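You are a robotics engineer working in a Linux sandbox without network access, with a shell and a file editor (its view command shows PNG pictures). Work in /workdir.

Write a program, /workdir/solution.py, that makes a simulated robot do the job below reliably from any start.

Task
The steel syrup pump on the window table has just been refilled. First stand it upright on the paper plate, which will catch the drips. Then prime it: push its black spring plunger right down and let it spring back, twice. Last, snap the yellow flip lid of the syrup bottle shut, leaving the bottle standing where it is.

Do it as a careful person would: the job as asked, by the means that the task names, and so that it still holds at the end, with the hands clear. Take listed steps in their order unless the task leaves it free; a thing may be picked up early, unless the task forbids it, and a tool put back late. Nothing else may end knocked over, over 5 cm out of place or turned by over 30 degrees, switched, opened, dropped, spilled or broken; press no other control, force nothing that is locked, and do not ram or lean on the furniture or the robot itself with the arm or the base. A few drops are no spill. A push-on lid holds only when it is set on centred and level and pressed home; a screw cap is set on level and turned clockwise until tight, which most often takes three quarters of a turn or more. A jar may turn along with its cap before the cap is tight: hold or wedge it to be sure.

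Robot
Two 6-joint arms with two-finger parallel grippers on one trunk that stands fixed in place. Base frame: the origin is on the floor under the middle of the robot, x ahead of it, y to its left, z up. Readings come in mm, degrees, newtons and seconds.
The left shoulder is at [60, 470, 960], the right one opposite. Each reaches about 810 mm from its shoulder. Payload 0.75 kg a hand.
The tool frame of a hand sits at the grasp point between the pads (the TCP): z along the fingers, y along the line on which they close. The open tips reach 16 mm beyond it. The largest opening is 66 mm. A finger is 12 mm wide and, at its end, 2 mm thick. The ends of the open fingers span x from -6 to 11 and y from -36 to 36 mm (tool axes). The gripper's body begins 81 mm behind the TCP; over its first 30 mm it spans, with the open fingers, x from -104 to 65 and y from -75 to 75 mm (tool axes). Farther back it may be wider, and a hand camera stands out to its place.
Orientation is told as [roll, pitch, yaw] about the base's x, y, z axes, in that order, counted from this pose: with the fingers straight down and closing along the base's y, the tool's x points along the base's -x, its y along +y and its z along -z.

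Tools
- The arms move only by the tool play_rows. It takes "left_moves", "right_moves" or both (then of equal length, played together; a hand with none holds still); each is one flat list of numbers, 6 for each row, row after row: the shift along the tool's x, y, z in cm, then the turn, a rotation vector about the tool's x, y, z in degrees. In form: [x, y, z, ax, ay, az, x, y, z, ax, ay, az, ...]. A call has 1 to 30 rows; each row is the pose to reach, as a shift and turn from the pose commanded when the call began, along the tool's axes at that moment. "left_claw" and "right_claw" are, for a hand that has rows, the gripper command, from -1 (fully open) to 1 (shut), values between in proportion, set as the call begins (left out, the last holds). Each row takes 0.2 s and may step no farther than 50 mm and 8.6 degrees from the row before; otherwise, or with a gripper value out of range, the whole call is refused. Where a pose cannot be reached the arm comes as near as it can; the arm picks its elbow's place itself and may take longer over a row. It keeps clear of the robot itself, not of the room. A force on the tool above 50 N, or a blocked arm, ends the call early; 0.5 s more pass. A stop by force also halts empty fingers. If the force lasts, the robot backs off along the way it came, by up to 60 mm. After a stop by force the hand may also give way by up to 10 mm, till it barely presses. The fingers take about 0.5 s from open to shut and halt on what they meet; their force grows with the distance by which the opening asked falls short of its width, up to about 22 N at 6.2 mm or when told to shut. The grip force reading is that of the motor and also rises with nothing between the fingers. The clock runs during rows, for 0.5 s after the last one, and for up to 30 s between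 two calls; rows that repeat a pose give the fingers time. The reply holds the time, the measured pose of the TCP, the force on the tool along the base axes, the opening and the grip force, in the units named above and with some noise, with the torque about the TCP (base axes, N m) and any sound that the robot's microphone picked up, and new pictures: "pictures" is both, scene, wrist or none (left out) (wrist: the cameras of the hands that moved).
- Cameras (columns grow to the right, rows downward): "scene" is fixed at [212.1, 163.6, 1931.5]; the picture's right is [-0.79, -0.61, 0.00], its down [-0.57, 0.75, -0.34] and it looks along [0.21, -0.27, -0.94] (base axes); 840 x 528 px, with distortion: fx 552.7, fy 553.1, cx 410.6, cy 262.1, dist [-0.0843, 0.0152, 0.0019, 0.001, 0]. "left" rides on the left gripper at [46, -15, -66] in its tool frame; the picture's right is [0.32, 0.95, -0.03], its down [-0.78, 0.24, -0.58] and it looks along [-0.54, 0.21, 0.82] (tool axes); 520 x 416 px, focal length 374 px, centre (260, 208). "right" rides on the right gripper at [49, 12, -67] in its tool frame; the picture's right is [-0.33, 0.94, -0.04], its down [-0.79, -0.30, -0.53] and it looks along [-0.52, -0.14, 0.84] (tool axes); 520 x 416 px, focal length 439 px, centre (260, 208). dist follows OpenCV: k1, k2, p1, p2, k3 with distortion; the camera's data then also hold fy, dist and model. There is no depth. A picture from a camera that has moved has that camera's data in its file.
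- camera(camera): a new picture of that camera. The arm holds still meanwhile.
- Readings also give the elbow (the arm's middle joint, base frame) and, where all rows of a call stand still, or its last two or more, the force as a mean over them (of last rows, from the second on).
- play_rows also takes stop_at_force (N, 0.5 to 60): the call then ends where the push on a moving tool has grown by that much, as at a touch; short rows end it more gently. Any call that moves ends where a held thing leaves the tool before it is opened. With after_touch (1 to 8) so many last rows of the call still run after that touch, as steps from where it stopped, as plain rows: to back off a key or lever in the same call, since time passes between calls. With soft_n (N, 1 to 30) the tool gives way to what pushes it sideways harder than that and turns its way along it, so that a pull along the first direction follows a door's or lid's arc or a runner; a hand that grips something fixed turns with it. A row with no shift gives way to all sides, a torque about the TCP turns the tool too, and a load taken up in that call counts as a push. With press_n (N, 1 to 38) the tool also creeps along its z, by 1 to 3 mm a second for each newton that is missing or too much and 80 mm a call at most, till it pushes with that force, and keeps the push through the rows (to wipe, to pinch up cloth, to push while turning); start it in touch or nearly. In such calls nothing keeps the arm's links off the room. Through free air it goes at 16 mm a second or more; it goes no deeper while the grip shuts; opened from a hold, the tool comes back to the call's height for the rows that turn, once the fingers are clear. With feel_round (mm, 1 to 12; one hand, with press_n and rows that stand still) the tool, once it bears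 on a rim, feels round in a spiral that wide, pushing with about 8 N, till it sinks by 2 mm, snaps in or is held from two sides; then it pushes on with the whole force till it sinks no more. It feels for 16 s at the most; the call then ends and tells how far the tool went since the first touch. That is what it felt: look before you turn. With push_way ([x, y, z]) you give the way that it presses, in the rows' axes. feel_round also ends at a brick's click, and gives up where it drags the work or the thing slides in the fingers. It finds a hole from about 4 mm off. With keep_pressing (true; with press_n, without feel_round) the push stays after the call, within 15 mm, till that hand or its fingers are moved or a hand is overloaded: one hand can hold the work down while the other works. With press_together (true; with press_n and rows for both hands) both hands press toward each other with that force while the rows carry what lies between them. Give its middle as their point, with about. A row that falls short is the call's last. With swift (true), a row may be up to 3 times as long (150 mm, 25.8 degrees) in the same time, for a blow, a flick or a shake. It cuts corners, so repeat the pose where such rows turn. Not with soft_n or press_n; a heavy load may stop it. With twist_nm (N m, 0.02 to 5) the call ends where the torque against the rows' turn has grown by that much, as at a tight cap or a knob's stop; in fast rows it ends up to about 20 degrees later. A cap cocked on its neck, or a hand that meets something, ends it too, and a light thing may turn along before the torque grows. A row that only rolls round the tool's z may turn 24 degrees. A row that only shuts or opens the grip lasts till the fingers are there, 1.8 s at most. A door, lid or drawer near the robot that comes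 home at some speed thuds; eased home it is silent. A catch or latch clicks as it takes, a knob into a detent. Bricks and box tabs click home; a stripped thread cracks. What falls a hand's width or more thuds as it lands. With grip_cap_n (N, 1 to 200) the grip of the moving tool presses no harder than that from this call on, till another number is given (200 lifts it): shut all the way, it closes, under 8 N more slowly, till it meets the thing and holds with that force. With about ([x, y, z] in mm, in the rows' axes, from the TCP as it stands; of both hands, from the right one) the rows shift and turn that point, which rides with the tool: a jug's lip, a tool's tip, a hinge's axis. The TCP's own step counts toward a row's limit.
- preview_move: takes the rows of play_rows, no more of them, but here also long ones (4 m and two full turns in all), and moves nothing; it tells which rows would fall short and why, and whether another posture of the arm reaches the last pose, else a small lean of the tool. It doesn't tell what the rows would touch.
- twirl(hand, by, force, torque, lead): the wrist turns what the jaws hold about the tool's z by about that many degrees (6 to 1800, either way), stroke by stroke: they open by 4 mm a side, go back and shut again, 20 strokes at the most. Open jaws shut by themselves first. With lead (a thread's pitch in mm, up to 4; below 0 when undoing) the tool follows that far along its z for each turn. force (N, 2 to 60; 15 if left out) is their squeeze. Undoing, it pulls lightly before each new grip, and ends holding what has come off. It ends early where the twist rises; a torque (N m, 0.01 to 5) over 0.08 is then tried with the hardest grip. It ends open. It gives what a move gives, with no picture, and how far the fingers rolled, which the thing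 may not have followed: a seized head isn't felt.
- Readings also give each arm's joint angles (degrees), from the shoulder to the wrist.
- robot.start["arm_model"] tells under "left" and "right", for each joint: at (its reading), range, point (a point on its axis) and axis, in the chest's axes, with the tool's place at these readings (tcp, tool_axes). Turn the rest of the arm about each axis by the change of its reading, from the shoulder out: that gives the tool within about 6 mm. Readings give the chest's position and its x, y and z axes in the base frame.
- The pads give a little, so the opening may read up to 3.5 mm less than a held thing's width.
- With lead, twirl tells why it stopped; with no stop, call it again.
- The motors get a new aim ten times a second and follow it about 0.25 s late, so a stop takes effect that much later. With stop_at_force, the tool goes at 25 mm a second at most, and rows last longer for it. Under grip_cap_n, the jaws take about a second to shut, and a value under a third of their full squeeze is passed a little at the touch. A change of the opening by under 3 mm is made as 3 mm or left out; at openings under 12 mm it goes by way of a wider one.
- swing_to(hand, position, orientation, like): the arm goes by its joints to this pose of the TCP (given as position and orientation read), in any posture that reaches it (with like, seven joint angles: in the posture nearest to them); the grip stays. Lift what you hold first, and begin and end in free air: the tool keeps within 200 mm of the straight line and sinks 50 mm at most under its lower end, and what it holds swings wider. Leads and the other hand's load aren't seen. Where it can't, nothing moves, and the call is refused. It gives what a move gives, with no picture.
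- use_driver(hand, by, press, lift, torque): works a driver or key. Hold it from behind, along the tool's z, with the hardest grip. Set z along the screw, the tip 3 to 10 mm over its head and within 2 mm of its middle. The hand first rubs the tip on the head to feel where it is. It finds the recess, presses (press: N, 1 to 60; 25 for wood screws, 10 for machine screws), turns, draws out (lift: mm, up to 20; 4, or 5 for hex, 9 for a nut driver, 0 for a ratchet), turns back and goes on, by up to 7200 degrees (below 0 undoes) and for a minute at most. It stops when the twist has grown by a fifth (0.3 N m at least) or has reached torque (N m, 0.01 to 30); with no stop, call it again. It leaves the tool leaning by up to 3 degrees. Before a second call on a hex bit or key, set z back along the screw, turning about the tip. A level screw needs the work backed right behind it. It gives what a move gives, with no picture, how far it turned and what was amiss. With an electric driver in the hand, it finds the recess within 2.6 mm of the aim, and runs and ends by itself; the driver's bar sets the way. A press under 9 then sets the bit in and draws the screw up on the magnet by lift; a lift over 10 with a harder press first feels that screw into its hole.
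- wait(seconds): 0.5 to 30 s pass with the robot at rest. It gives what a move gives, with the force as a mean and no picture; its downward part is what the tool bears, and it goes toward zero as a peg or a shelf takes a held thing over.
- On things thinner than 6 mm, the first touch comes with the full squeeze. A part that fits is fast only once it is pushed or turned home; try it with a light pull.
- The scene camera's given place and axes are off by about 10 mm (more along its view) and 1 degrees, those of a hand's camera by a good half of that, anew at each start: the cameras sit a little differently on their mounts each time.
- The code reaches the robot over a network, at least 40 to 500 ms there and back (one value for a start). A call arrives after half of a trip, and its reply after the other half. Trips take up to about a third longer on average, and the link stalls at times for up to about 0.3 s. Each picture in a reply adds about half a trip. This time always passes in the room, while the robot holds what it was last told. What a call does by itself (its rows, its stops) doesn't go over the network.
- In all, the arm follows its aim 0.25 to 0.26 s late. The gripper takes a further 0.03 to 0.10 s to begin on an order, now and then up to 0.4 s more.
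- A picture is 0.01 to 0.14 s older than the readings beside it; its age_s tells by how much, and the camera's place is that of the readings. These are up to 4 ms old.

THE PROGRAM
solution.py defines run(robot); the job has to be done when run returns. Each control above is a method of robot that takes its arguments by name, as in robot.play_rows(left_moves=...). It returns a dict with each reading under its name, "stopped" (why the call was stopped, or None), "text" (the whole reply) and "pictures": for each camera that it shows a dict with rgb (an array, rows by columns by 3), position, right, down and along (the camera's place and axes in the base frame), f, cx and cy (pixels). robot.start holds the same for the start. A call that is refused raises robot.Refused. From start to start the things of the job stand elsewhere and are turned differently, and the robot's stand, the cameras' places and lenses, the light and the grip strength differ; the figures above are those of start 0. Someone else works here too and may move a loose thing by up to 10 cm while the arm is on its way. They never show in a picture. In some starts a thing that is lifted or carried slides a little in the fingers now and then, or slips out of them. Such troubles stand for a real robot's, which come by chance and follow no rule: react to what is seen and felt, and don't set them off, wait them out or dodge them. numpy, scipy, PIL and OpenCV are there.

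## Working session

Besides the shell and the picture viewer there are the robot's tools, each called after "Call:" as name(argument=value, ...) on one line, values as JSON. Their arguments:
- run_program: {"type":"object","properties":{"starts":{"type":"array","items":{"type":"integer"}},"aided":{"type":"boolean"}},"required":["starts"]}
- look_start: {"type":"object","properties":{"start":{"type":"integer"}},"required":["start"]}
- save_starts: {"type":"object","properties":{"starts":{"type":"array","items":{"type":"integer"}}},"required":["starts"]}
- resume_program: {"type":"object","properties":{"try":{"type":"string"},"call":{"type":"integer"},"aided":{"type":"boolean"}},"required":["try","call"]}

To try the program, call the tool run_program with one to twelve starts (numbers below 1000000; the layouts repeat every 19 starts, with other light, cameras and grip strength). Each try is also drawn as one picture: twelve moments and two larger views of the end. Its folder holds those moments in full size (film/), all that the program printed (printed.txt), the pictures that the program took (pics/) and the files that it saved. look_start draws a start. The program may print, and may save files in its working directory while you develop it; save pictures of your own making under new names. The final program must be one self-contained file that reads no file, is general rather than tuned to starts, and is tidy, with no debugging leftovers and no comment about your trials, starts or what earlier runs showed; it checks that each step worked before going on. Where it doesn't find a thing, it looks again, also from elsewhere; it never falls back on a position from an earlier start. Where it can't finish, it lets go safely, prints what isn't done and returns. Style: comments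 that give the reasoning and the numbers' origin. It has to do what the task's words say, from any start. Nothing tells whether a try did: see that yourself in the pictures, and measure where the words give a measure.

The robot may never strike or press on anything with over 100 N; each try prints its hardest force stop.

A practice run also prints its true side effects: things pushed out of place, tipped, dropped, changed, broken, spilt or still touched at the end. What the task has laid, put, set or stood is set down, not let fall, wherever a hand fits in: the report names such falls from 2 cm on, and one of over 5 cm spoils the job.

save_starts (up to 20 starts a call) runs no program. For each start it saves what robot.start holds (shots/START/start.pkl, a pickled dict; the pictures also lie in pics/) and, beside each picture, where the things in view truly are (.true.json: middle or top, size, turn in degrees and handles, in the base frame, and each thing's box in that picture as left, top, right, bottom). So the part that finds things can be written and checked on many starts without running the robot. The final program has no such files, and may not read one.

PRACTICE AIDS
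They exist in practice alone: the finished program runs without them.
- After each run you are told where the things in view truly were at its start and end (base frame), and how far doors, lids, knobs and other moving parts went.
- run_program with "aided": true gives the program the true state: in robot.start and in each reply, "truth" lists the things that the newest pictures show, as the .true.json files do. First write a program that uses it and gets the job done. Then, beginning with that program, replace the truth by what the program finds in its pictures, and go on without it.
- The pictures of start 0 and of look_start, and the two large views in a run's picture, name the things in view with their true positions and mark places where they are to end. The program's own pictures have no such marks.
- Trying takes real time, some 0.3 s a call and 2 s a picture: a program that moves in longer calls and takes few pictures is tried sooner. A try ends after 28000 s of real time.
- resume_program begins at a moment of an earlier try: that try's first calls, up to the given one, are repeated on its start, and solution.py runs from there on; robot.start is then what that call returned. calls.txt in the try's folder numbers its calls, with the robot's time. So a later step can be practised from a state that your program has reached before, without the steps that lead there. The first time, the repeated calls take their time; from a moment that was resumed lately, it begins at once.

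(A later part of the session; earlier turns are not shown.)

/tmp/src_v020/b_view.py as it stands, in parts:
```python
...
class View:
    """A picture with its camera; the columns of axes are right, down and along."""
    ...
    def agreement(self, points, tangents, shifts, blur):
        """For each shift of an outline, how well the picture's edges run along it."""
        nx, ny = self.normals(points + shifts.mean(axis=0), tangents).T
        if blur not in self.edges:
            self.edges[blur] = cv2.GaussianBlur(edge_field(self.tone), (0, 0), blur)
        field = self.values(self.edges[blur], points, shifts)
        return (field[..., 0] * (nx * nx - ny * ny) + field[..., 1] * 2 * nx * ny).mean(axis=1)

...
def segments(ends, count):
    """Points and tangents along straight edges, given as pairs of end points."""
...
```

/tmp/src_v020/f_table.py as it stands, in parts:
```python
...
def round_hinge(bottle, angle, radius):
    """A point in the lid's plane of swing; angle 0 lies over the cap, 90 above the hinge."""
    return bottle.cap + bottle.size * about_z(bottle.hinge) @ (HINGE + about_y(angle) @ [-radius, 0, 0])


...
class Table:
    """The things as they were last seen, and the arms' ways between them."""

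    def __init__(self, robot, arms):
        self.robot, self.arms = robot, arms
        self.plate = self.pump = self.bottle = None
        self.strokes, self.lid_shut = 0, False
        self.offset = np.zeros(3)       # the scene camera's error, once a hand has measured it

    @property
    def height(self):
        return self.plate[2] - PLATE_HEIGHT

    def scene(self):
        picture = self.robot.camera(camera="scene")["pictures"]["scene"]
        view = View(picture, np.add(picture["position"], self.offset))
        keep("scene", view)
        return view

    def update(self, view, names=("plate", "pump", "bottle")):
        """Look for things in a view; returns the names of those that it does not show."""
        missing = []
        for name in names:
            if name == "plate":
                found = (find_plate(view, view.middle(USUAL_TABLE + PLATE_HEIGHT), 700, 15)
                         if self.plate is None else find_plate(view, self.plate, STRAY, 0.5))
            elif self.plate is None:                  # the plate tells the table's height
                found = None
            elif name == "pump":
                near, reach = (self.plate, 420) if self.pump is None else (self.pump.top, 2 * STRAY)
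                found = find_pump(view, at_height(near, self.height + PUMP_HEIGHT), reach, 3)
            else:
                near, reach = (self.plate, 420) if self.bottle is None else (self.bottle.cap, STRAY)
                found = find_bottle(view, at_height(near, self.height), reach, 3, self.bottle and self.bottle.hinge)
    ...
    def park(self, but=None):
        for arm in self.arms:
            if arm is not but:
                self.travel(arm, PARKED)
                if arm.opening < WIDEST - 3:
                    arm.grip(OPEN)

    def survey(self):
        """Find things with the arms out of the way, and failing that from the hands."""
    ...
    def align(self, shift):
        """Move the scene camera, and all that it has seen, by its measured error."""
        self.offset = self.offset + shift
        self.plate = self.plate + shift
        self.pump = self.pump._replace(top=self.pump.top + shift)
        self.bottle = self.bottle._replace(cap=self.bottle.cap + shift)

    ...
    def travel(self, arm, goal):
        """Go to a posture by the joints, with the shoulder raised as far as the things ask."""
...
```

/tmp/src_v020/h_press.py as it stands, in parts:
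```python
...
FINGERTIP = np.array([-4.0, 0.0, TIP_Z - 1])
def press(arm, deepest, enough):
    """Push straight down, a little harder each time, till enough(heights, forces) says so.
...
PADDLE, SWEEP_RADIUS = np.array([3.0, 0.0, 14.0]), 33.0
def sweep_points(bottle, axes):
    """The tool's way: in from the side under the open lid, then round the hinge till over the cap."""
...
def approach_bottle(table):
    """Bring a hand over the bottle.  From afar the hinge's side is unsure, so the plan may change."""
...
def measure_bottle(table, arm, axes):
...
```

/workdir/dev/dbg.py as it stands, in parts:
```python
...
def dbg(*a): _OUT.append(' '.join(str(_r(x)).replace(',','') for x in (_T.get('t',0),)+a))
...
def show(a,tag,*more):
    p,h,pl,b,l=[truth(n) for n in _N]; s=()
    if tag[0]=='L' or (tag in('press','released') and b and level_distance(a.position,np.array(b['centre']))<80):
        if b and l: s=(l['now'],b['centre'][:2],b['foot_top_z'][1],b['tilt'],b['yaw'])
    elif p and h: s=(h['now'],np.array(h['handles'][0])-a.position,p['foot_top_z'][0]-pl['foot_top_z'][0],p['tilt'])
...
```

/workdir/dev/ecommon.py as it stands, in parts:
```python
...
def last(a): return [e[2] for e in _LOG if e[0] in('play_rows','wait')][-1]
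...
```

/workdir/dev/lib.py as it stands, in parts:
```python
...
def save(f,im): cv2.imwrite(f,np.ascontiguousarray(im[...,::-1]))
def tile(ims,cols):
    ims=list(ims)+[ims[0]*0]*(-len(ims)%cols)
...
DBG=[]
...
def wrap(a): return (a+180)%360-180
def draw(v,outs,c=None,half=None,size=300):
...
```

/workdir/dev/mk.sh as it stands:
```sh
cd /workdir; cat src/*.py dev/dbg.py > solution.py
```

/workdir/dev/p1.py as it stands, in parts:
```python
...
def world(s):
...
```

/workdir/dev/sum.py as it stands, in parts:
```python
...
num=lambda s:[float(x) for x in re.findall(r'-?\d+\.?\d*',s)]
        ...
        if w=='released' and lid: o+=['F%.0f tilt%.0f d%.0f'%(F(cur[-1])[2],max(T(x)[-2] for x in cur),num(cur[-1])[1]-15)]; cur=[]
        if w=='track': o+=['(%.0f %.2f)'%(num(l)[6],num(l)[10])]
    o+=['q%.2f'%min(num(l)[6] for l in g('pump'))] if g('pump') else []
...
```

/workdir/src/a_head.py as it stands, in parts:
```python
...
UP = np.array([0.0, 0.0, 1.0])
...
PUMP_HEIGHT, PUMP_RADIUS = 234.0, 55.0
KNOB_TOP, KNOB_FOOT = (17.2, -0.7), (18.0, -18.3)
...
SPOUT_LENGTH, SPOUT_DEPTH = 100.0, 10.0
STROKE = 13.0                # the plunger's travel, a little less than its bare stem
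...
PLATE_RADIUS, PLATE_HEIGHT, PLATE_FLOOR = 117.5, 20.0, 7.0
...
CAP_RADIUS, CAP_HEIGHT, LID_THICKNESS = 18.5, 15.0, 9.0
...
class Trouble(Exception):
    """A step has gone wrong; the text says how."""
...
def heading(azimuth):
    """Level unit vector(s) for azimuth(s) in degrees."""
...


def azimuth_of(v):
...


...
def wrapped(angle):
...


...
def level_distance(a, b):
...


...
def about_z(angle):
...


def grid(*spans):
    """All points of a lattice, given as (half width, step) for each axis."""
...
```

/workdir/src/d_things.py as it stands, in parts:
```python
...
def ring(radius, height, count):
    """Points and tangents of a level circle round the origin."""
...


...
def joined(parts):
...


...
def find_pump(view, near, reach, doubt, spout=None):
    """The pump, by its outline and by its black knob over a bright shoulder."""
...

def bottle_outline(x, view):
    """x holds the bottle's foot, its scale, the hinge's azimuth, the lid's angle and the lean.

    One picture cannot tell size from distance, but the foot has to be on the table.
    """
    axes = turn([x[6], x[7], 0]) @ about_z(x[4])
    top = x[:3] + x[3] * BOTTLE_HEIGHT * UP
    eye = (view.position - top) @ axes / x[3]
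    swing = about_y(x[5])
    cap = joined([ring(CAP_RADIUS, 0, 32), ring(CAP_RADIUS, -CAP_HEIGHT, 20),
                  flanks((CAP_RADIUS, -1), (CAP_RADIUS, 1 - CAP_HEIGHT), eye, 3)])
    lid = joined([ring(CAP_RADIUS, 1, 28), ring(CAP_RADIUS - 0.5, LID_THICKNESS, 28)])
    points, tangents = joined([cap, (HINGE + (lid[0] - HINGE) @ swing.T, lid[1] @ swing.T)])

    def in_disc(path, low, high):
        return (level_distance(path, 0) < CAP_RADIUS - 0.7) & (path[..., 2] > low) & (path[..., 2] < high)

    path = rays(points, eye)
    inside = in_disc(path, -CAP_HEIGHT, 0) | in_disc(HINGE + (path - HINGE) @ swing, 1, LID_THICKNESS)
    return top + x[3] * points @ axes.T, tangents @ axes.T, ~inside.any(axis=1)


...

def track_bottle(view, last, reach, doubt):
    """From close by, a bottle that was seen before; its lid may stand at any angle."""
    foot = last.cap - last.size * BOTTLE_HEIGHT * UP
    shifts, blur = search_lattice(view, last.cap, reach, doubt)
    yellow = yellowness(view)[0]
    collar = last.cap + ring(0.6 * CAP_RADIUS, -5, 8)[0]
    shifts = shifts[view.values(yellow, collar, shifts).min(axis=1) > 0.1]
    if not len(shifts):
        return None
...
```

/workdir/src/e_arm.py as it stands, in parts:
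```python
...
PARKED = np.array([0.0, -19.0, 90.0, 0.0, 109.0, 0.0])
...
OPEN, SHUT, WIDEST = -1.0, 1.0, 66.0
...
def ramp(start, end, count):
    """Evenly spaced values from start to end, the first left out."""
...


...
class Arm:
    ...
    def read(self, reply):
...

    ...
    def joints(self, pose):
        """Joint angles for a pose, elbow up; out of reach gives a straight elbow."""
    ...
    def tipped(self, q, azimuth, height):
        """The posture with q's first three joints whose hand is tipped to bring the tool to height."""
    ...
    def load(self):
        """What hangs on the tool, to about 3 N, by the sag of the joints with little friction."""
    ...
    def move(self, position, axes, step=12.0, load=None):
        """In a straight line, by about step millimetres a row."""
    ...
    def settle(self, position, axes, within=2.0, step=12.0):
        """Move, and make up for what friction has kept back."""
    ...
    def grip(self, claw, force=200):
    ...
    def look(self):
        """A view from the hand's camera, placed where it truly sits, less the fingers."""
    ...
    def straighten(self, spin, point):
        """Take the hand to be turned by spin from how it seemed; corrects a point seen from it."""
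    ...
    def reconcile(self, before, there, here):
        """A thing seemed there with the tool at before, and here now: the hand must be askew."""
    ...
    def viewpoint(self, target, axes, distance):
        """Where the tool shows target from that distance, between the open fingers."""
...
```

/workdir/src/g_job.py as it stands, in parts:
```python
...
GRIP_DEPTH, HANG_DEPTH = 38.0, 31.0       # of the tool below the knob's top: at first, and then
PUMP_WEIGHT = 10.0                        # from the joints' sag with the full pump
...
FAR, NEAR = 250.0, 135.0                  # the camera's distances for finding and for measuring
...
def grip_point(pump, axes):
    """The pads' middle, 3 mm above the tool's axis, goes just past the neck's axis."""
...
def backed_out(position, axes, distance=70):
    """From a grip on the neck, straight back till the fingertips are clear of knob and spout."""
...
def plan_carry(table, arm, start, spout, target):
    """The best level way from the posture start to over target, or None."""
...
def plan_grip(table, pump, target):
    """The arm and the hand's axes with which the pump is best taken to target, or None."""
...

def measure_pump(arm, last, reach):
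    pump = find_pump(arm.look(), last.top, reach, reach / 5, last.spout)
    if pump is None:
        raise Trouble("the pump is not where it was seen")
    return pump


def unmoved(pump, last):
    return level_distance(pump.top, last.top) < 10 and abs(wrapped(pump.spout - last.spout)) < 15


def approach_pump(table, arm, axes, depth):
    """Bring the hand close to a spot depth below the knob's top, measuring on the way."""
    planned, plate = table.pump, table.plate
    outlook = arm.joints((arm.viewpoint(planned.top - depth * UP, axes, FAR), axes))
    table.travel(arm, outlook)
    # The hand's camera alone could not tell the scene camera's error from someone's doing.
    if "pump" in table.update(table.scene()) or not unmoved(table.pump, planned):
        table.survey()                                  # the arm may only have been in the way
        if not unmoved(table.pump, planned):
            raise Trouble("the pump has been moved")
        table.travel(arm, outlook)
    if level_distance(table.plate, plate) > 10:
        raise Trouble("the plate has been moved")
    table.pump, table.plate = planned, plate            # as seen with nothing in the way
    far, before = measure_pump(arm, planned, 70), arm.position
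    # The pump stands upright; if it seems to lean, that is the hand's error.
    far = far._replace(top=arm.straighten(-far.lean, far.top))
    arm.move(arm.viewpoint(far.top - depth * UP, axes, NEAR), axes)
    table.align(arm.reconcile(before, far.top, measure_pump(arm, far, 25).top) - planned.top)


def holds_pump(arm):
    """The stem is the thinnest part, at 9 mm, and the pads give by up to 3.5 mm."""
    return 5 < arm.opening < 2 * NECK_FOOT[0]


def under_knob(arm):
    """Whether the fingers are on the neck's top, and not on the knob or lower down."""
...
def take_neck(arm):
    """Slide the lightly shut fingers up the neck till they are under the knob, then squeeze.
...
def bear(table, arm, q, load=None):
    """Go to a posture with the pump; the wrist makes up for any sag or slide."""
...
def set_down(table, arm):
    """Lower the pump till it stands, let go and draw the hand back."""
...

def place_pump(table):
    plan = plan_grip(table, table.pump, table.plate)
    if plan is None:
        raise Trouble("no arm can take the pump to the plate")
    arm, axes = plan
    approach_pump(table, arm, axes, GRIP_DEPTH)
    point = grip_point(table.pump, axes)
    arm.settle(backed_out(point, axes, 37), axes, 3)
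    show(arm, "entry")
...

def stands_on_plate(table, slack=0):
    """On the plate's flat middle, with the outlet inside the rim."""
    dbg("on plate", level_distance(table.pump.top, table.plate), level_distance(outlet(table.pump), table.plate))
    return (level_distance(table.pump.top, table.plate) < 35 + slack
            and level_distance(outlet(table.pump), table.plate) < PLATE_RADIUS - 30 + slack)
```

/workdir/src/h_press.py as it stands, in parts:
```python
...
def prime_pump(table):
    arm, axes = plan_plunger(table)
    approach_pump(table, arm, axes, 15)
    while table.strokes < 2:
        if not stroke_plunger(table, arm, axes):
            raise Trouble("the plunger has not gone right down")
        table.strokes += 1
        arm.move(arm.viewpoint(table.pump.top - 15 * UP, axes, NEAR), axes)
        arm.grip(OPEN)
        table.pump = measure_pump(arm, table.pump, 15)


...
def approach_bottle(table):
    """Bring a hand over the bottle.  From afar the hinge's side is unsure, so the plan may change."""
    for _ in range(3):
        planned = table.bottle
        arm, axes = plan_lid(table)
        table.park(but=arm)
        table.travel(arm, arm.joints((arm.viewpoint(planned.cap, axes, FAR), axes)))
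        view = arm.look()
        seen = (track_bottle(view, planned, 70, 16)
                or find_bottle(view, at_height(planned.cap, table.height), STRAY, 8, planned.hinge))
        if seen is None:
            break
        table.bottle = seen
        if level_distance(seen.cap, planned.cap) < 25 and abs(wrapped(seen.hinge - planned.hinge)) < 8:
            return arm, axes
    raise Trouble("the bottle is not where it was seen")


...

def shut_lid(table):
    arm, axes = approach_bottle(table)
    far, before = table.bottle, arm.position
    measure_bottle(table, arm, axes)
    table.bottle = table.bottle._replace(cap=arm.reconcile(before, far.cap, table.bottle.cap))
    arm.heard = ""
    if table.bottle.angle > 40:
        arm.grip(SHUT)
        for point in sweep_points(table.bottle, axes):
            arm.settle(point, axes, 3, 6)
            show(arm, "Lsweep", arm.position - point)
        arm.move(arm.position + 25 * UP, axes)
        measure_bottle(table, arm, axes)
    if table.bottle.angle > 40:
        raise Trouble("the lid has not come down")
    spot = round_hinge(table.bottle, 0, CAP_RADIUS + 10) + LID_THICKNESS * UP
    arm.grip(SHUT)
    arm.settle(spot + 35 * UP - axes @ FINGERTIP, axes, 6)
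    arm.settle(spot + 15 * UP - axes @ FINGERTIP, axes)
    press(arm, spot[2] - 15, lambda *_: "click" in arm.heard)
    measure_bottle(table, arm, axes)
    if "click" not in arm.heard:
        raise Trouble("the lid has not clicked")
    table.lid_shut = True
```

```bash
cd /workdir && for s in 4 13; do awk '/lid plan/{f=1} f' runs/020_start$s/dbg.txt | grep -E "^[0-9.]+ +(press|released|Lseen|lid|!!)" | sed -E 's/ e \[[^]]*\]//' | cut -c1-140; echo; done; python dev/sum.py 019 020 | sed 's/.*| [lr]/ /' | cut -c1-120 | grep -v TROUBLE
```

```text
177.9 lid plan left [-100 30 49.92 12.18 [-14.5 7.9 116.7 -67.5 71.5 -57.5]]
188.6 Lseen [364.5 203.1 945.4] p [397.5 245.8 1015.6] F [3 1 7] 65.5 | 137.9 [365.0 198.0] 945.0 0 -91.0
217.5 Lseen [364.3 201.2 946.8] p [395.5 239.8 1014.8] F [-4 0 -1] 66.0 | 36.3 [365.0 198.0] 945.0 0 -91.0
224.6 press 30.53 [0.0 0.0] p [355.8 212.5 983.4] F [3 0 5] 0.0 | 36.3 [365.0 198.0] 945.0 0 -91.0
225.8 press 26.11 [0.2 -0.2] p [356.0 212.3 979.0] F [2 0 7] 0.0 | 32.9 [366.0 198.0] 946.0 1 -91.0
226.9 press 20.29 [-0.8 0.3] p [355.0 212.8 973.2] F [4 0 6] 0.0 | 21.4 [368.0 198.0] 946.0 2 -91.0
228.1 press 14.15 [-2.2 1.1] p [353.6 213.6 967.1] F [3 0 6] 0.0 | 11.6 [368.0 198.0] 947.0 2 -91.0
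229.3 press 10.23 [-0.4 0.6] p [355.4 213.1 963.2] F [4 0 9] 0.0 | 5.1 [370.0 197.0] 947.0 3 -91.0
230.4 press 10.13 [0.4 -0.2] p [356.2 212.3 963.0] F [3 0 12] 0.0 | 4.8 [370.0 197.0] 948.0 4 -91.0
231.6 press 9.81 [-0.1 -0.9] p [355.7 211.6 962.6] F [2 0 18] 0.0 | 4.4 [370.0 197.0] 948.0 3 -91.0
232.7 press 9.59 [0.4 -0.7] p [356.2 211.8 962.4] F [-13 5 18] 0.0 | 4.1 [370.0 197.0] 948.0 4 -91.0
233.9 press 9.13 [0.7 -0.8] p [356.5 211.7 962.0] F [-15 6 23] 0.0 | 3.8 [371.0 197.0] 948.0 4 -91.0
235.0 press 8.81 [0.7 -1.3] p [356.5 211.2 961.7] F [2 2 34] 0.0 | 3.4 [371.0 196.0] 948.0 4 -91.0
236.2    !! {'heard': 'click'}
236.2 press 6.33 [-0.5 -0.9] p [355.3 211.6 959.2] F [1 0 36] 0.0 | -0.0 [370.0 197.0] 948.0 3 -91.0
240.4 released p [355.0 210.8 984.8] F [14 -4 -4] 0.0 | -0.0 [365.0 197.0] 945.0 0 -91.0
245.8 Lseen [364.8 200.8 948.2] p [397.2 241.2 1014.5] F [-4 1 -1] 65.5 | -0.0 [365.0 197.0] 945.0 0 -91.0

158.1 lid plan right [70 50 21.58 9.61 [38.6 22.9 83.2 23.5 38.9 138.7]]
171.8 Lseen [480.6 -63.8 936.5] p [482.4 -93.3 1030.9] F [4 1 8] 65.5 | 116.8 [487.0 -62.0] 937.0 0 -96.0
199.6 Lseen [484.4 -62.6 940.4] p [484.7 -86.3 1027.5] F [-3 -1 -2] 65.9 | 32.5 [487.0 -62.0] 937.0 0 -96.0
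206.3 press 30.38 [0.0 0.0] p [471.2 -66.7 980.0] F [3 2 7] 0.0 | 32.5 [487.0 -62.0] 937.0 0 -96.0
207.2 press 22.52 [-1.3 0.5] p [469.9 -66.2 972.2] F [3 2 6] 0.0 | 30.4 [487.0 -63.0] 938.0 0 -96.0
208.4 press 16.51 [-2.6 -0.6] p [468.6 -67.3 966.2] F [12 9 3] 0.0 | 21.5 [489.0 -63.0] 938.0 1 -96.0
209.8 press 5.37 [-2.3 -0.6] p [468.9 -67.3 955.1] F [2 1 7] 0.0 | 4.5 [491.0 -63.0] 939.0 3 -96.0
211.1    !! {'heard': 'click'}
211.1 press 2.55 [-0.2 1.5] p [471.0 -65.2 952.2] F [2 2 11] 0.0 | 0.2 [493.0 -62.0] 940.0 4 -96.0
214.4 released p [470.6 -66.1 975.7] F [17 15 2] 0.0 | -0.0 [487.0 -62.0] 938.0 0 -96.0
218.8 Lseen [484.7 -62.3 938.1] p [488.5 -88.8 1032.6] F [-1 -1 0] 65.9 | -0.0 [487.0 -62.0] 937.0 0 -96.0

 -90 (128 0.89) (130 0.89) (26 0.88) F10 tilt0 d-9 (5 0.68) q0.66
 -90 (128 0.85) (134 0.77) (28 0.88) F8 tilt0 d-5 (-6 0.73) q0.71
 -100 (136 0.91) (137 0.87) (35 0.93) F36 tilt4 d-9 (-6 0.69) q0.76
 90 (119 0.86) (120 0.86) (19 0.88) F7 tilt0 d0 (-9 0.64) q0.72
      53.3    MOVED paper plate [549.0 -13.0 777.0] [547.0 -4.0 777.0] -71.0 -70.0
      55.4    MOVED paper plate [547.0 -4.0 777.0] [541.0 26.0 784.0] -70.0 -70.0
      57.4    MOVED paper plate [541.0 26.0 784.0] [532.0 56.0 782.0] -70.0 -70.0
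      59.4    MOVED paper plate [532.0 56.0 782.0] [540.0 53.0 795.0] -70.0 -76.0
      65.6    MOVED paper plate [542.0 55.0 785.0] [541.0 52.0 777.0] -77.0 -77.0
 -90 (126 0.88) (128 0.80) (33 0.86) F9 tilt0 d-9 (-7 0.70) q0.67
 -90 (127 0.96) (130 0.93) (28 0.89) F17 tilt1 d-4 (-7 0.70) q0.70
 80 (110 0.90) (110 0.93) (35 0.84) F29 tilt3 d-15 (-6 0.66) q0.74
 -90 (112 0.81) (112 0.75) (22 0.88) F9 tilt0 d-4 (-8 0.65) q0.71
 70 (136 0.87) (137 0.86) (16 0.80) F16 tilt0 d-1 (0 0.61) q0.61
 70 (117 0.91) (117 0.91) (22 0.82) F11 tilt4 d-12 (1 0.88) q0.74
      213.4    MOVED cane syrup bottle [493.0 -62.0 850.0] [485.0 -62.0 849.0] -96.0 -96.0
 -100 (142 0.83) (142 0.73) (0 0.92) F35 tilt2 d-2 (-8 0.70) q0.71
```

```bash
cd /workdir && cat > dev/v10.py <<'E'
# consistency of the scene views in runs: error against truth less the first view's error
exec(open('/workdir/dev/lib.py').read())
np.set_printoptions(precision=0,legacy='1.25')
ims=[]; N=0; miss=[]; M=[]
for a in sorted(sum((glob.glob(f'/workdir/runs/{a}*') for a in sys.argv[1:]),[])):
    L=pickle.load(open(f'{a}/log.pkl','rb')); t=Table(None,[]); e0=None
    for k in [k for n,k,o in L if n=='note' and k['tag']=='scene']:
        v=View(k['picture']); T=k['truth']; DBG.clear(); old=(t.plate,t.pump,t.bottle); m=t.update(v); N+=1; miss+=m
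        b=T['cane syrup bottle']; Q={d[0]:d[2:] for d in DBG}
        e=dict(plate=t.plate-T['paper plate']['centre'],pump=t.pump.top-T['maple syrup pump head']['handles'][0],bottle=t.bottle.cap-(b['centre'] if b else 0)); e0=e0 or e
        sp=wrap(t.pump.spout-T['maple syrup pump']['yaw']+90); held=T['maple syrup pump']['foot_top_z'][0]-T['paper plate']['foot_top_z'][0]>10
        if 'bottle' not in m: M.append(Q['bottle'][1])
        for n in e:
            if n not in m and not(held and n=='pump') and (level_distance(e[n],e0[n])>dict(plate=4,pump=9,bottle=10)[n] or n=='pump' and abs(sp)>10):
                print(a[-11:],k['t'],n,e[n]-e0[n],round(sp),np.round(Q[n],2).tolist(),'held' if held else '')
                ims.append(draw(v,[],{'plate':t.plate,'pump':t.pump.top,'bottle':t.bottle.cap}[n],130,200)); t.plate,_,t.bottle=old
print(N,{n:miss.count(n) for n in set(miss)},np.percentile(M,[1,10,50]).round(2).tolist())
if ims: save('/workdir/pics/v10.png',tile(ims[-21:],min(7,len(ims))))
E
time python dev/v10.py 017 019 020 024 025
```

```text
020_start10 94.2 pump [ 3. -2. -7.] -48 [0.76, 0.43] 
/020_start5 61.5 plate [ -2.  10. -15.] 1 [0.77, 0.81] held
025_start32 88.7 bottle [-487.   61. -848.] -1 [0.92, 2.15] held
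025_start32 117.4 bottle [-487.   61. -848.] 0 [0.94, 2.21] 
025_start32 126.8 bottle [-487.   61. -848.] 0 [0.94, 2.19] 
025_start32 155.9 bottle [-488.   62. -850.] -1 [0.88, 2.12] held
025_start32 184.1 bottle [-487.   61. -848.] -1 [0.93, 2.21] 
209 {'pump': 10, 'bottle': 1} [1.77, 2.12, 2.36]
real	4m40.888s
user	4m38.037s
sys	0m2.231s
```

```bash
cd /workdir && cat > dev/v11.py <<'E'
# spout scores: true peak against the best false one
exec(open('/workdir/dev/lib.py').read())
C=[]
if not os.path.exists('/tmp/spouts.pkl'):
  for a in sorted(sum((glob.glob(f'/workdir/runs/{a}*') for a in '017 018 019 020 024 025'.split()),[])):
    L=pickle.load(open(f'{a}/log.pkl','rb')); t=Table(None,[])
    for k in [k for n,k,o in L if n=='note' and k['tag']=='scene']:
        v=View(k['picture']); T=k['truth']
        if T['maple syrup pump']['foot_top_z'][0]-T['paper plate']['foot_top_z'][0]<10 and not t.update(v,['plate','pump']): C.append((a[-11:]+' %.0f'%k['t'],k['picture'],t.pump.top,T['maple syrup pump']['yaw']-90))
  for s in sorted(int(s) for s in os.listdir('shots')):
    st=pickle.load(open(f'shots/{s}/start.pkl','rb')); T={}; t=Table(None,[])
    for f in glob.glob(f'shots/{s}/pics/*.true.json'): T.update({x['name']:x for x in json.load(open(f))['things']})
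    if not t.update(View(st['pictures']['scene']),['plate','pump']): C.append((f'shot {s}',st['pictures']['scene'],t.pump.top,T['maple syrup pump']['yaw']-90))
  pickle.dump(C,open('/tmp/spouts.pkl','wb'))
C=pickle.load(open('/tmp/spouts.pkl','rb')); R=[]; A=np.arange(-180,180,2)
sides = segments([[(25, y, -SPOUT_DEPTH), (SPOUT_LENGTH - 8, y, -SPOUT_DEPTH)] for y in (-3, 3)], 12)
for name,pic,top,az in C:
    v=View(pic); s=np.array([v.agreement(*(part@about_z(a).T for part in sides),top[None],1.2)[0] for a in A]); near=np.abs(wrap(A-az))<10
    R.append((s[near].max()-s[~near].max(),s[near].max(),name,draw(v,[top+100*heading(np.array([az]))-10*UP],top,140,240)))
R.sort(key=lambda r:r[0]); print(len(R),np.percentile([r[0] for r in R],[5,25,50]))
for r in R[:10]: print('%.2f %.2f %s'%r[:3])
save('pics/v11.png',tile([r[3] for r in R[:10]],5))
E
time python dev/v11.py
```

```text
306 [0.27 0.53 0.6 ]
-0.83 -0.20 018_start10 90
-0.46 0.06 018_start10 110
-0.33 -0.03 020_start10 94
-0.21 0.14 018_start10 149
-0.18 0.18 018_start10 129
0.07 0.67 shot 105
0.15 0.61 shot 86
0.21 0.76 020_start10 301
0.21 0.76 020_start10 228
0.21 0.76 020_start10 178
real	3m43.425s
user	3m37.046s
sys	0m6.973s
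```

View /workdir/pics/v11.png

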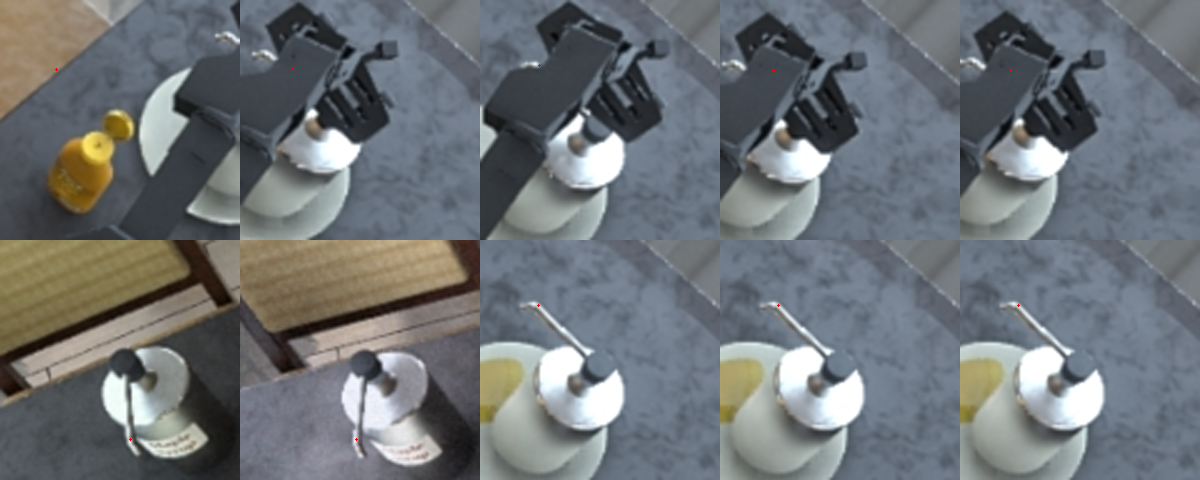

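```bash
cd /workdir && cat > dev/v12.py <<'E'
exec(open('/workdir/dev/lib.py').read())
C=[c for c in pickle.load(open('/tmp/spouts.pkl','rb')) if not c[0].startswith('018_start10') and c[0]!='020_start10 94']; A=np.arange(-180,180,3); R={}
def S(a,b): return segments([[(a, y, -SPOUT_DEPTH), (b, y, -SPOUT_DEPTH)] for y in (-3, 3)], 12)
for name,pic,top,az in C:
    v=View(pic); on,far,half=[np.array([v.agreement(*(part@about_z(a).T for part in S(*r)),top[None],1.2)[0] for a in A]) for r in((25,92),(125,190),(55,95))]; near=np.abs(wrap(A-az))<10
    for key,s in dict(on=on,far3=on-.3*np.maximum(far,0),far5=on-.5*np.maximum(far,0),far7=on-.7*np.maximum(far,0)).items():
        R.setdefault(key,[]).append((round(s[near].max()-s[~near].max(),2),name))
for k,r in R.items(): print(k,[(float(a),b) for a,b in sorted(r)[:5]])
E
python dev/v12.py
```

```text
on [(0.06, 'shot 105'), (0.16, 'shot 86'), (0.26, '020_start10 228'), (0.26, '020_start10 301'), (0.26, 'shot 10')]
far3 [(0.04, 'shot 105'), (0.16, 'shot 86'), (0.25, '020_start10 228'), (0.25, '020_start10 301'), (0.26, '020_start10 178')]
far5 [(0.03, 'shot 105'), (0.16, 'shot 86'), (0.22, '/020_start5 198'), (0.24, '/020_start5 142'), (0.24, '/020_start5 150')]
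far7 [(0.03, 'shot 105'), (0.16, 'shot 86'), (0.19, '/020_start5 142'), (0.19, '/020_start5 150'), (0.2, '/020_start5 198')]
```

```bash
cd /workdir && cat > dev/v12.py <<'E'
exec(open('/workdir/dev/lib.py').read())
C=[c for c in pickle.load(open('/tmp/spouts.pkl','rb')) if not c[0].startswith('018_start10') and c[0]!='020_start10 94']; A=np.arange(-180,180,3); R={}
def S(a,b,ys): return segments([[(a, y, -SPOUT_DEPTH), (b, y, -SPOUT_DEPTH)] for y in ys], 12)
for name,pic,top,az in C:
    v=View(pic); f=lambda *r:np.array([v.agreement(*(part@about_z(a).T for part in S(*r)),top[None],1.2)[0] for a in A]); near=np.abs(wrap(A-az))<10
    on=f(25,92,(-3,3)); side=f(35,92,(-14,14)); l,r=f(25,92,(-3,)),f(25,92,(3,)); far=f(115,160,(-3,3))
    for key,s in dict(on=on,side3=on-.3*np.maximum(side,0),side6=on-.6*np.maximum(side,0),both=np.minimum(l,r),all=np.minimum(l,r)-.4*np.maximum(side,0)-.4*np.maximum(far,0)).items():
        R.setdefault(key,[]).append((round(s[near].max()-s[~near].max(),2),name+' %d'%wrap(A[~near][s[~near].argmax()]-az)))
for k,r in R.items(): print(k,[(float(a),b) for a,b in sorted(r)[:5]])
E
python dev/v12.py
```

```text
on [(0.06, 'shot 105 -94'), (0.16, 'shot 86 32'), (0.26, '020_start10 228 12'), (0.26, '020_start10 301 12'), (0.26, 'shot 10 62')]
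side3 [(0.14, 'shot 105 -94'), (0.15, 'shot 86 32'), (0.2, 'shot 10 62'), (0.33, '020_start10 228 12'), (0.33, '020_start10 301 12')]
side6 [(0.13, 'shot 10 62'), (0.14, 'shot 86 32'), (0.2, 'shot 105 23'), (0.34, '020_start10 178 33'), (0.34, '020_start10 228 33')]
both [(0.09, 'shot 105 -97'), (0.17, 'shot 86 32'), (0.28, '025_start27 100 -30'), (0.3, '025_start30 218 137'), (0.33, '020_start10 228 12')]
all [(0.16, 'shot 86 32'), (0.21, 'shot 105 116'), (0.23, 'shot 10 116'), (0.28, '025_start27 100 -30'), (0.29, '/020_start5 142 24')]
```

```bash
cd /workdir && python - <<'E'
p='src/f_table.py'; s=open(p).read()
s=s.replace('''            if arm is not but:
                self.travel(arm, PARKED)
                if arm.opening < WIDEST - 3:
                    arm.grip(OPEN)
''','''            if arm is but:
                continue
            try:
                self.travel(arm, PARKED)
            except Stopped:                           # a finger has snagged: draw it out first
                arm.move(arm.position - 40 * arm.axes[:, 2], arm.axes, 6, load=0)
                self.travel(arm, PARKED)
            if arm.opening < WIDEST - 3:
                arm.grip(OPEN)
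''')
s=s.replace('''    def scene(self):''','''    @property
    def layout(self):
        return self.plate, self.pump, self.bottle

    def still_as(self, layout):
        """Whether nothing has been moved since, beyond what two pictures differ by anyway.

        If so, the earlier places are kept, as no arm was in the way when they were seen.
        """
        plate, pump, bottle = layout
        same = (level_distance(self.plate, plate) < 8 and level_distance(self.bottle.cap, bottle.cap) < 15
                and level_distance(self.pump.top, pump.top) < 10 and abs(wrapped(self.pump.spout - pump.spout)) < 15)
        if same:
            self.plate, self.pump, self.bottle = layout
        return same

    def scene(self):''')
open(p,'w').write(s)

p='src/g_job.py'; s=open(p).read()
a=s.index('def unmoved'); b=s.index('def holds_pump')
s=s[:a]+'''def approach_pump(table, arm, axes, depth):
    """Bring the hand close to a spot depth below the knob's top, measuring on the way."""
    planned = table.layout
    outlook = arm.joints((arm.viewpoint(table.pump.top - depth * UP, axes, FAR), axes))
    table.travel(arm, outlook)
    # The hand's camera alone could not tell the scene camera's error from someone's doing.
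    view = arm.look()
    if "pump" in table.update(table.scene()) or not table.still_as(planned):
        table.survey()                                  # the arm may only have been in the way
        if not table.still_as(planned):
            raise Trouble("things have been moved")
        table.travel(arm, outlook)
        view = arm.look()
    far, before = measure_pump(view, table.pump, 70), arm.position
    # The pump stands upright; if it seems to lean, that is the hand's error.
    far = far._replace(top=arm.straighten(-far.lean, far.top))
    arm.move(arm.viewpoint(far.top - depth * UP, axes, NEAR), axes)
    near = measure_pump(arm.look(), far, 25)
    table.align(arm.reconcile(before, far.top, near.top) - table.pump.top)


'''+s[b:]
s=s.replace('''def measure_pump(arm, last, reach):
    pump = find_pump(arm.look(), last.top, reach, reach / 5, last.spout)''','''def measure_pump(view, last, reach):
    pump = find_pump(view, last.top, reach, reach / 5, last.spout)''')
a=s.index('def place_pump'); b=s.index('def stands_on_plate')
s=s[:a]+'''def carry_over(table, arm):
    """Take the lifted pump over the plate, looking before and after whether that is still there."""
    waist, arrived = arm.q[0], False
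    for _ in range(4):
        planned = table.layout
        table.update(table.scene(), ["plate", "bottle"])
        if table.still_as(planned) and arrived:
            return
        carry = plan_carry(table, arm, arm.q, table.pump.spout, table.plate)
        if carry is None:
            break
        for q in carry.path:
            bear(table, arm, q)
        table.pump, arrived = carry.pump, True
        dbg("carried", carry.pump.top - table.plate, grip_point(carry.pump, arm.axes) - arm.position, azimuth_of(arm.axes[:, 2]), arm.q)
        dbg("hanging", arm.look() and 0)
    # It must not come down on the rim.  The waist can always swing it back the way it came.
    for back in ramp(arm.q[0], waist, 10):
        if level_distance(arm.position, table.plate) < PLATE_RADIUS + PUMP_RADIUS + 15:
            bear(table, arm, np.r_[back, arm.q[1:]])
    raise Trouble("the plate is out of this grip's reach")


def place_pump(table):
    plan = plan_grip(table, table.pump, table.plate)
    if plan is None:
        raise Trouble("no arm can take the pump to the plate")
    arm, axes = plan
    approach_pump(table, arm, axes, GRIP_DEPTH)
    point = grip_point(table.pump, axes)
    arm.settle(backed_out(point, axes, 37), axes, 3)
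    show(arm, "entry")
    try:
        arm.settle(point, axes, step=6)
        show(arm, "at")
        take_neck(arm)
        bear(table, arm, arm.q, PUMP_WEIGHT)
        if not under_knob(arm):
            raise Trouble("the pump has slid in the fingers")
        carry_over(table, arm)
    finally:
        set_down(table, arm)


'''+s[b:]
open(p,'w').write(s)

p='src/d_things.py'; s=open(p).read()
s=s.replace('''def bottle_outline(x, view):''','''def knob_height(view, pump):
    """The height of the knob's top, wherever it is on its stroke."""
    points, tangents = joined([ring(*KNOB_TOP, 28), ring(*KNOB_FOOT, 28)])
    shifts = grid((0, 1), (0, 1), (STROKE / 2 + 1, 0.5)) - STROKE / 2 * UP
    return (pump.top + shifts[view.agreement(pump.top + points, tangents, shifts, 2.0).argmax()])[2]


def bottle_outline(x, view):''')
open(p,'w').write(s)

p='src/h_press.py'; s=open(p).read()
s=s.replace('''        table.pump = measure_pump(arm, table.pump, 15)
''','''        view, before = arm.look(), table.pump
        table.pump = measure_pump(view, before, 15)
        dbg("sprung", knob_height(view, table.pump) - before.top[2])
        if knob_height(view, table.pump) < before.top[2] - STROKE / 2:
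            raise Trouble("the plunger has not sprung back")
''')
s=s.replace("abs(wrapped(seen.hinge - planned.hinge)) < 8","abs(wrapped(seen.hinge - planned.hinge)) < 14")
s=s.replace("track_bottle(view, planned, 70, 16)","track_bottle(view, planned, 70, 10)")
a=s.index('def shut_lid')
s=s[:a]+'''def fold_lid(table, arm, axes):
    """Swing the open lid over till it about rests on the cap.

    Pressed from higher up, it would cling to the fingertip and tip the bottle backward.
    """
    arm.grip(SHUT)
    for point in sweep_points(table.bottle, axes):
        arm.settle(point, axes, 3, 6)
        show(arm, "Lsweep", arm.position - point)
    arm.move(round_hinge(table.bottle, 28, SWEEP_RADIUS) - axes @ PADDLE, axes, 4)
    show(arm, "Lfolded")
    arm.move(arm.position + 35 * UP, axes, load=0)


def press_lid(table, arm, axes, lever):
    """Press the lid, by lever off its middle toward the catch, till that clicks."""
    spot = round_hinge(table.bottle, 0, CAP_RADIUS + lever) + LID_THICKNESS * UP
    arm.grip(SHUT)
    arm.settle(spot + 35 * UP - axes @ FINGERTIP, axes, 6)
    arm.settle(spot + 15 * UP - axes @ FINGERTIP, axes)
    press(arm, spot[2] - 20, lambda *_: "click" in arm.heard)


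def shut_lid(table):
    arm, axes = approach_bottle(table)
    far, before = table.bottle, arm.position
    measure_bottle(table, arm, axes)
    table.bottle = table.bottle._replace(cap=arm.reconcile(before, far.cap, table.bottle.cap))
    arm.heard = ""
    # Near the middle the bottle stands firmest; a stiff catch wants more leverage.
    for lever in (8, 10, 13, 15):
        if table.bottle.angle > 40:
            fold_lid(table, arm, axes)
        else:
            press_lid(table, arm, axes, lever)
        table.lid_shut = "click" in arm.heard
        measure_bottle(table, arm, axes)
        table.lid_shut &= table.bottle.angle < 20
        if table.lid_shut:
            return
    raise Trouble("the lid has not clicked shut")


'''
open(p,'w').write(s)
E
cat > dev/p3.py <<'E'
exec(open('/workdir/dev/p1.py').read().split("if __name__")[0])
rng=np.random.default_rng(int(sys.argv[1])); bad=0; n=0
for s in range(19):
  for what in('pump','plate','bottle')*2:
    t=world(s)
    while True:
        d=rng.uniform(40,100)*heading(rng.uniform(0,360)); pl=t.plate+d*(what=='plate'); pu=t.pump.top+d*(what=='pump'); b=t.bottle.cap+d*(what=='bottle')
        if level_distance(pl,pu)>180 and level_distance(pl,b)>155 and level_distance(pu,b)>100: break
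    t.plate=pl; t.pump=t.pump._replace(top=pu,spout=t.pump.spout+rng.uniform(-20,20)*(what=='pump')); t.bottle=t.bottle._replace(cap=b); n+=1
    g=plan_grip(t,t.pump,t.plate)
    if not g: print(s,what,d[:2],'no grip, spout',round(wrapped(t.pump.spout)),pu[:2],pl[:2],b[:2]); bad+=1; continue
    a,ax=g; q=a.joints((grip_point(t.pump,ax),ax)); c=plan_carry(t,a,a.tipped(q,azimuth_of(ax[:,2]),1011),t.pump.spout,t.plate); t.pump=c.pump
    for f in(plan_plunger,plan_lid):
        try: f(t)
        except Trouble as e: print(s,what,d[:2],e); bad+=1
print(bad,n)
E
sed -i 's/^def track_bottle/def track_bottle/' src/d_things.py; time python dev/p3.py 0
```

```text
7 plate [-31.  81.] no grip, spout -98 [ 525. -275.] [542.  24.] [371.  21.]
17 plate [72. 42.] no grip, spout 178 [ 520. -203.] [650.  59.] [381. 118.]
2 114
real	2m15.621s
user	2m14.841s
sys	0m0.204s
```

```bash
cd /workdir && sh dev/mk.sh && python - <<'E'
p='/workdir/dev/sum.py'; s=open(p).read()
s=s.replace("        if w=='track':","        if w=='sprung': o+=['s%.0f'%num(l)[1]]\n        if w=='Lfolded': o+=['fold%.0f/%.0f F%.0f'%(T(l)[0],T(l)[-2],F(l)[2])]\n        if w=='track':")
open(p,'w').write(s)
E
```

```text
(no output)
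```

Call:
run_program(starts=[4,10,13,29,30,33,34,35], aided=true)

```text
start 4: the program ran to its end; ended at 375 s after 171 calls; force stops 0; side effects: none; picture: runs/026_start4/film.png
truly, at the start (base frame, mm): maple syrup pump middle [527.0, -116.0, 871.0], turned 22.0 degrees; paper plate middle [558.0, 114.0, 781.0], turned 175.0 degrees; maple syrup pump head middle [536.0, -137.0, 995.0], slid to -0.0 (shut 0.0, open 13.0); cane syrup bottle flip lid middle [402.0, 197.0, 957.0], turned to 137.9 degrees (shut 0.0, open 150.0); cane syrup bottle middle [365.0, 198.0, 858.0], turned -91.0 degrees
truly, at the end (base frame, mm): maple syrup pump middle [529.0, 105.0, 879.0], turned 106.0 degrees; paper plate middle [560.0, 113.0, 781.0], turned 175.0 degrees; maple syrup pump head middle [550.0, 111.0, 1002.0], slid to -0.0 (shut 0.0, open 13.0); cane syrup bottle flip lid middle [365.0, 198.0, 950.0], turned to 0.0 degrees (shut 0.0, open 150.0); cane syrup bottle middle [365.0, 198.0, 858.0], turned -91.0 degrees
truly, parts that move: maple syrup pump head slides from 0 (shut) to 13 (open) mm: -0 at the start, -0 to 13 on the way, -0 at the end; cane syrup bottle flip lid turns from 0 (shut) to 150 (open) degrees: 137.9 at the start, 0 to 138 on the way, 0 at the end

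start 10: the program ran to its end; ended at 300 s after 156 calls; force stops 0; side effects: none; picture: runs/026_start10/film.png
truly, at the start (base frame, mm): maple syrup pump middle [269.0, -948.0, 863.0], turned 118.0 degrees; paper plate middle [449.0, -851.0, 773.0], turned -136.0 degrees; maple syrup pump head middle [289.0, -938.0, 987.0], slid to -0.0 (shut 0.0, open 13.0); cane syrup bottle flip lid middle [410.0, -657.0, 950.0], turned to 109.6 degrees (shut 0.0, open 150.0)
truly, at the end (base frame, mm): maple syrup pump middle [423.0, -863.0, 870.0], turned 127.0 degrees; paper plate middle [450.0, -852.0, 773.0], turned -135.0 degrees; maple syrup pump head middle [441.0, -850.0, 994.0], slid to -0.0 (shut 0.0, open 13.0); cane syrup bottle flip lid middle [392.0, -634.0, 936.0], turned to -0.0 degrees (shut 0.0, open 150.0); cane syrup bottle middle [392.0, -634.0, 847.0], turned -141.0 degrees
truly, parts that move: maple syrup pump head slides from 0 (shut) to 13 (open) mm: -0 at the start, -0 to 13 on the way, -0 at the end; cane syrup bottle flip lid turns from 0 (shut) to 150 (open) degrees: 109.6 at the start, -0 to 109.6 on the way, -0 at the end

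start 13: the program ran to its end; ended at 295 s after 150 calls; force stops 0; side effects: none; picture: runs/026_start13/film.png
truly, at the start (base frame, mm): maple syrup pump middle [605.0, -370.0, 860.0], turned 83.0 degrees; paper plate middle [672.0, -159.0, 770.0], turned -78.0 degrees; maple syrup pump head middle [627.0, -373.0, 984.0], slid to -0.0 (shut 0.0, open 13.0); cane syrup bottle flip lid middle [520.0, -66.0, 956.0], turned to 116.8 degrees (shut 0.0, open 150.0); cane syrup bottle middle [487.0, -62.0, 849.0], turned -96.0 degrees
truly, at the end (base frame, mm): maple syrup pump middle [643.0, -152.0, 868.0], turned 66.0 degrees; paper plate middle [672.0, -159.0, 770.0], turned -78.0 degrees; maple syrup pump head middle [663.0, -161.0, 991.0], slid to -0.0 (shut 0.0, open 13.0); cane syrup bottle flip lid middle [487.0, -62.0, 942.0], turned to -0.0 degrees (shut 0.0, open 150.0)
truly, parts that move: maple syrup pump head slides from 0 (shut) to 13 (open) mm: -0 at the start, -0 to 13 on the way, -0 at the end; cane syrup bottle flip lid turns from 0 (shut) to 150 (open) degrees: 116.8 at the start, -0 to 116.9 on the way, -0 at the end
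Trying to stand the pump on the plate: the pump has slid in the fingers.

start 29: the program ran to its end; ended at 264 s after 145 calls; force stops 0; side effects: none; picture: runs/026_start29/film.png
truly, at the start (base frame, mm): maple syrup pump middle [270.0, -948.0, 863.0], turned 118.0 degrees; paper plate middle [449.0, -851.0, 773.0], turned -135.0 degrees; maple syrup pump head middle [289.0, -938.0, 987.0], slid to -0.0 (shut 0.0, open 13.0); cane syrup bottle flip lid middle [410.0, -657.0, 950.0], turned to 109.6 degrees (shut 0.0, open 150.0); cane syrup bottle middle [392.0, -634.0, 847.0], turned -141.0 degrees
truly, at the end (base frame, mm): maple syrup pump middle [422.0, -866.0, 870.0], turned 136.0 degrees; paper plate middle [449.0, -851.0, 773.0], turned -135.0 degrees; maple syrup pump head middle [437.0, -850.0, 994.0], slid to -0.0 (shut 0.0, open 13.0); cane syrup bottle flip lid middle [392.0, -634.0, 936.0], turned to -0.0 degrees (shut 0.0, open 150.0); cane syrup bottle middle [392.0, -634.0, 847.0], turned -141.0 degrees
truly, parts that move: maple syrup pump head slides from 0 (shut) to 13 (open) mm: -0 at the start, -0 to 13 on the way, -0 at the end; cane syrup bottle flip lid turns from 0 (shut) to 150 (open) degrees: 109.6 at the start, -0 to 109.6 on the way, -0 at the end

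start 30: the program ran to its end; ended at 252 s after 132 calls; force stops 0; side effects: none; picture: runs/026_start30/film.png
truly, at the start (base frame, mm): maple syrup pump middle [523.0, -259.0, 879.0], turned -125.0 degrees; paper plate middle [553.0, -24.0, 789.0], turned -169.0 degrees; maple syrup pump head middle [505.0, -246.0, 1002.0], slid to -0.0 (shut 0.0, open 13.0); cane syrup bottle flip lid middle [398.0, 54.0, 976.0], turned to 115.6 degrees (shut 0.0, open 150.0); cane syrup bottle middle [365.0, 56.0, 868.0], turned -93.0 degrees
truly, at the end (base frame, mm): maple syrup pump middle [574.0, -32.0, 886.0], turned -117.0 degrees; paper plate middle [554.0, -24.0, 789.0], turned -169.0 degrees; maple syrup pump head middle [555.0, -22.0, 1009.0], slid to -0.0 (shut 0.0, open 13.0); cane syrup bottle flip lid middle [365.0, 56.0, 962.0], turned to -0.0 degrees (shut 0.0, open 150.0)
truly, parts that move: maple syrup pump head slides from 0 (shut) to 13 (open) mm: -0 at the start, -0 to 13 on the way, -0 at the end; cane syrup bottle flip lid turns from 0 (shut) to 150 (open) degrees: 115.6 at the start, -0 to 115.6 on the way, -0 at the end

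start 33: the program ran to its end; ended at 283 s after 129 calls; force stops 0; side effects: none; picture: runs/026_start33/film.png
truly, at the start (base frame, mm): maple syrup pump middle [514.0, -89.0, 876.0], turned 163.0 degrees; paper plate middle [562.0, 125.0, 786.0], turned -130.0 degrees; maple syrup pump head middle [521.0, -68.0, 1000.0], slid to -0.0 (shut 0.0, open 13.0); cane syrup bottle flip lid middle [392.0, 220.0, 945.0], turned to 143.1 degrees (shut 0.0, open 150.0); cane syrup bottle middle [357.0, 222.0, 856.0], turned -93.0 degrees
truly, at the end (base frame, mm): maple syrup pump middle [589.0, 109.0, 883.0], turned -151.0 degrees; paper plate middle [563.0, 124.0, 786.0], turned -130.0 degrees; maple syrup pump head middle [578.0, 128.0, 1007.0], slid to -0.0 (shut 0.0, open 13.0); cane syrup bottle flip lid middle [356.0, 222.0, 940.0], turned to -0.0 degrees (shut 0.0, open 150.0); cane syrup bottle middle [357.0, 222.0, 856.0], turned -93.0 degrees
truly, parts that move: maple syrup pump head slides from 0 (shut) to 13 (open) mm: -0 at the start, -0 to 13 on the way, -0 at the end; cane syrup bottle flip lid turns from 0 (shut) to 150 (open) degrees: 143.1 at the start, -0 to 143.1 on the way, -0 at the end

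start 34: the program ran to its end; ended at 262 s after 132 calls; force stops 0; side effects: none; picture: runs/026_start34/film.png
truly, at the start (base frame, mm): maple syrup pump middle [509.0, -183.0, 878.0], turned 99.0 degrees; paper plate middle [571.0, 36.0, 788.0], turned -42.0 degrees; maple syrup pump head middle [530.0, -179.0, 1002.0], slid to -0.0 (shut 0.0, open 13.0); cane syrup bottle flip lid middle [415.0, 123.0, 948.0], turned to 123.0 degrees (shut 0.0, open 150.0); cane syrup bottle middle [385.0, 126.0, 856.0], turned -96.0 degrees
truly, at the end (base frame, mm): maple syrup pump middle [547.0, 34.0, 885.0], turned 100.0 degrees; paper plate middle [571.0, 36.0, 788.0], turned -42.0 degrees; maple syrup pump head middle [568.0, 38.0, 1009.0], slid to -0.0 (shut 0.0, open 13.0); cane syrup bottle flip lid middle [384.0, 126.0, 938.0], turned to -0.0 degrees (shut 0.0, open 150.0)
truly, parts that move: maple syrup pump head slides from 0 (shut) to 13 (open) mm: -0 at the start, -0 to 13 on the way, -0 at the end; cane syrup bottle flip lid turns from 0 (shut) to 150 (open) degrees: 123 at the start, -0 to 123.1 on the way, -0 at the end

start 35: the program ran to its end; ended at 266 s after 141 calls; force stops 0; side effects: none; picture: runs/026_start35/film.png
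truly, at the start (base frame, mm): maple syrup pump middle [500.0, -204.0, 873.0], turned -161.0 degrees; paper plate middle [554.0, 42.0, 783.0], turned -59.0 degrees; maple syrup pump head middle [493.0, -184.0, 997.0], slid to -0.0 (shut 0.0, open 13.0); cane syrup bottle flip lid middle [384.0, 115.0, 944.0], turned to 120.0 degrees (shut 0.0, open 150.0); cane syrup bottle middle [354.0, 116.0, 851.0], turned -92.0 degrees
truly, at the end (base frame, mm): maple syrup pump middle [566.0, 19.0, 880.0], turned -155.0 degrees; paper plate middle [555.0, 42.0, 783.0], turned -59.0 degrees; maple syrup pump head middle [556.0, 39.0, 1004.0], slid to -0.0 (shut 0.0, open 13.0); cane syrup bottle flip lid middle [354.0, 116.0, 933.0], turned to -0.0 degrees (shut 0.0, open 150.0)
truly, parts that move: maple syrup pump head slides from 0 (shut) to 13 (open) mm: -0 at the start, -0 to 13 on the way, -0 at the end; cane syrup bottle flip lid turns from 0 (shut) to 150 (open) degrees: 120 at the start, -0 to 120.1 on the way, -0 at the end
```

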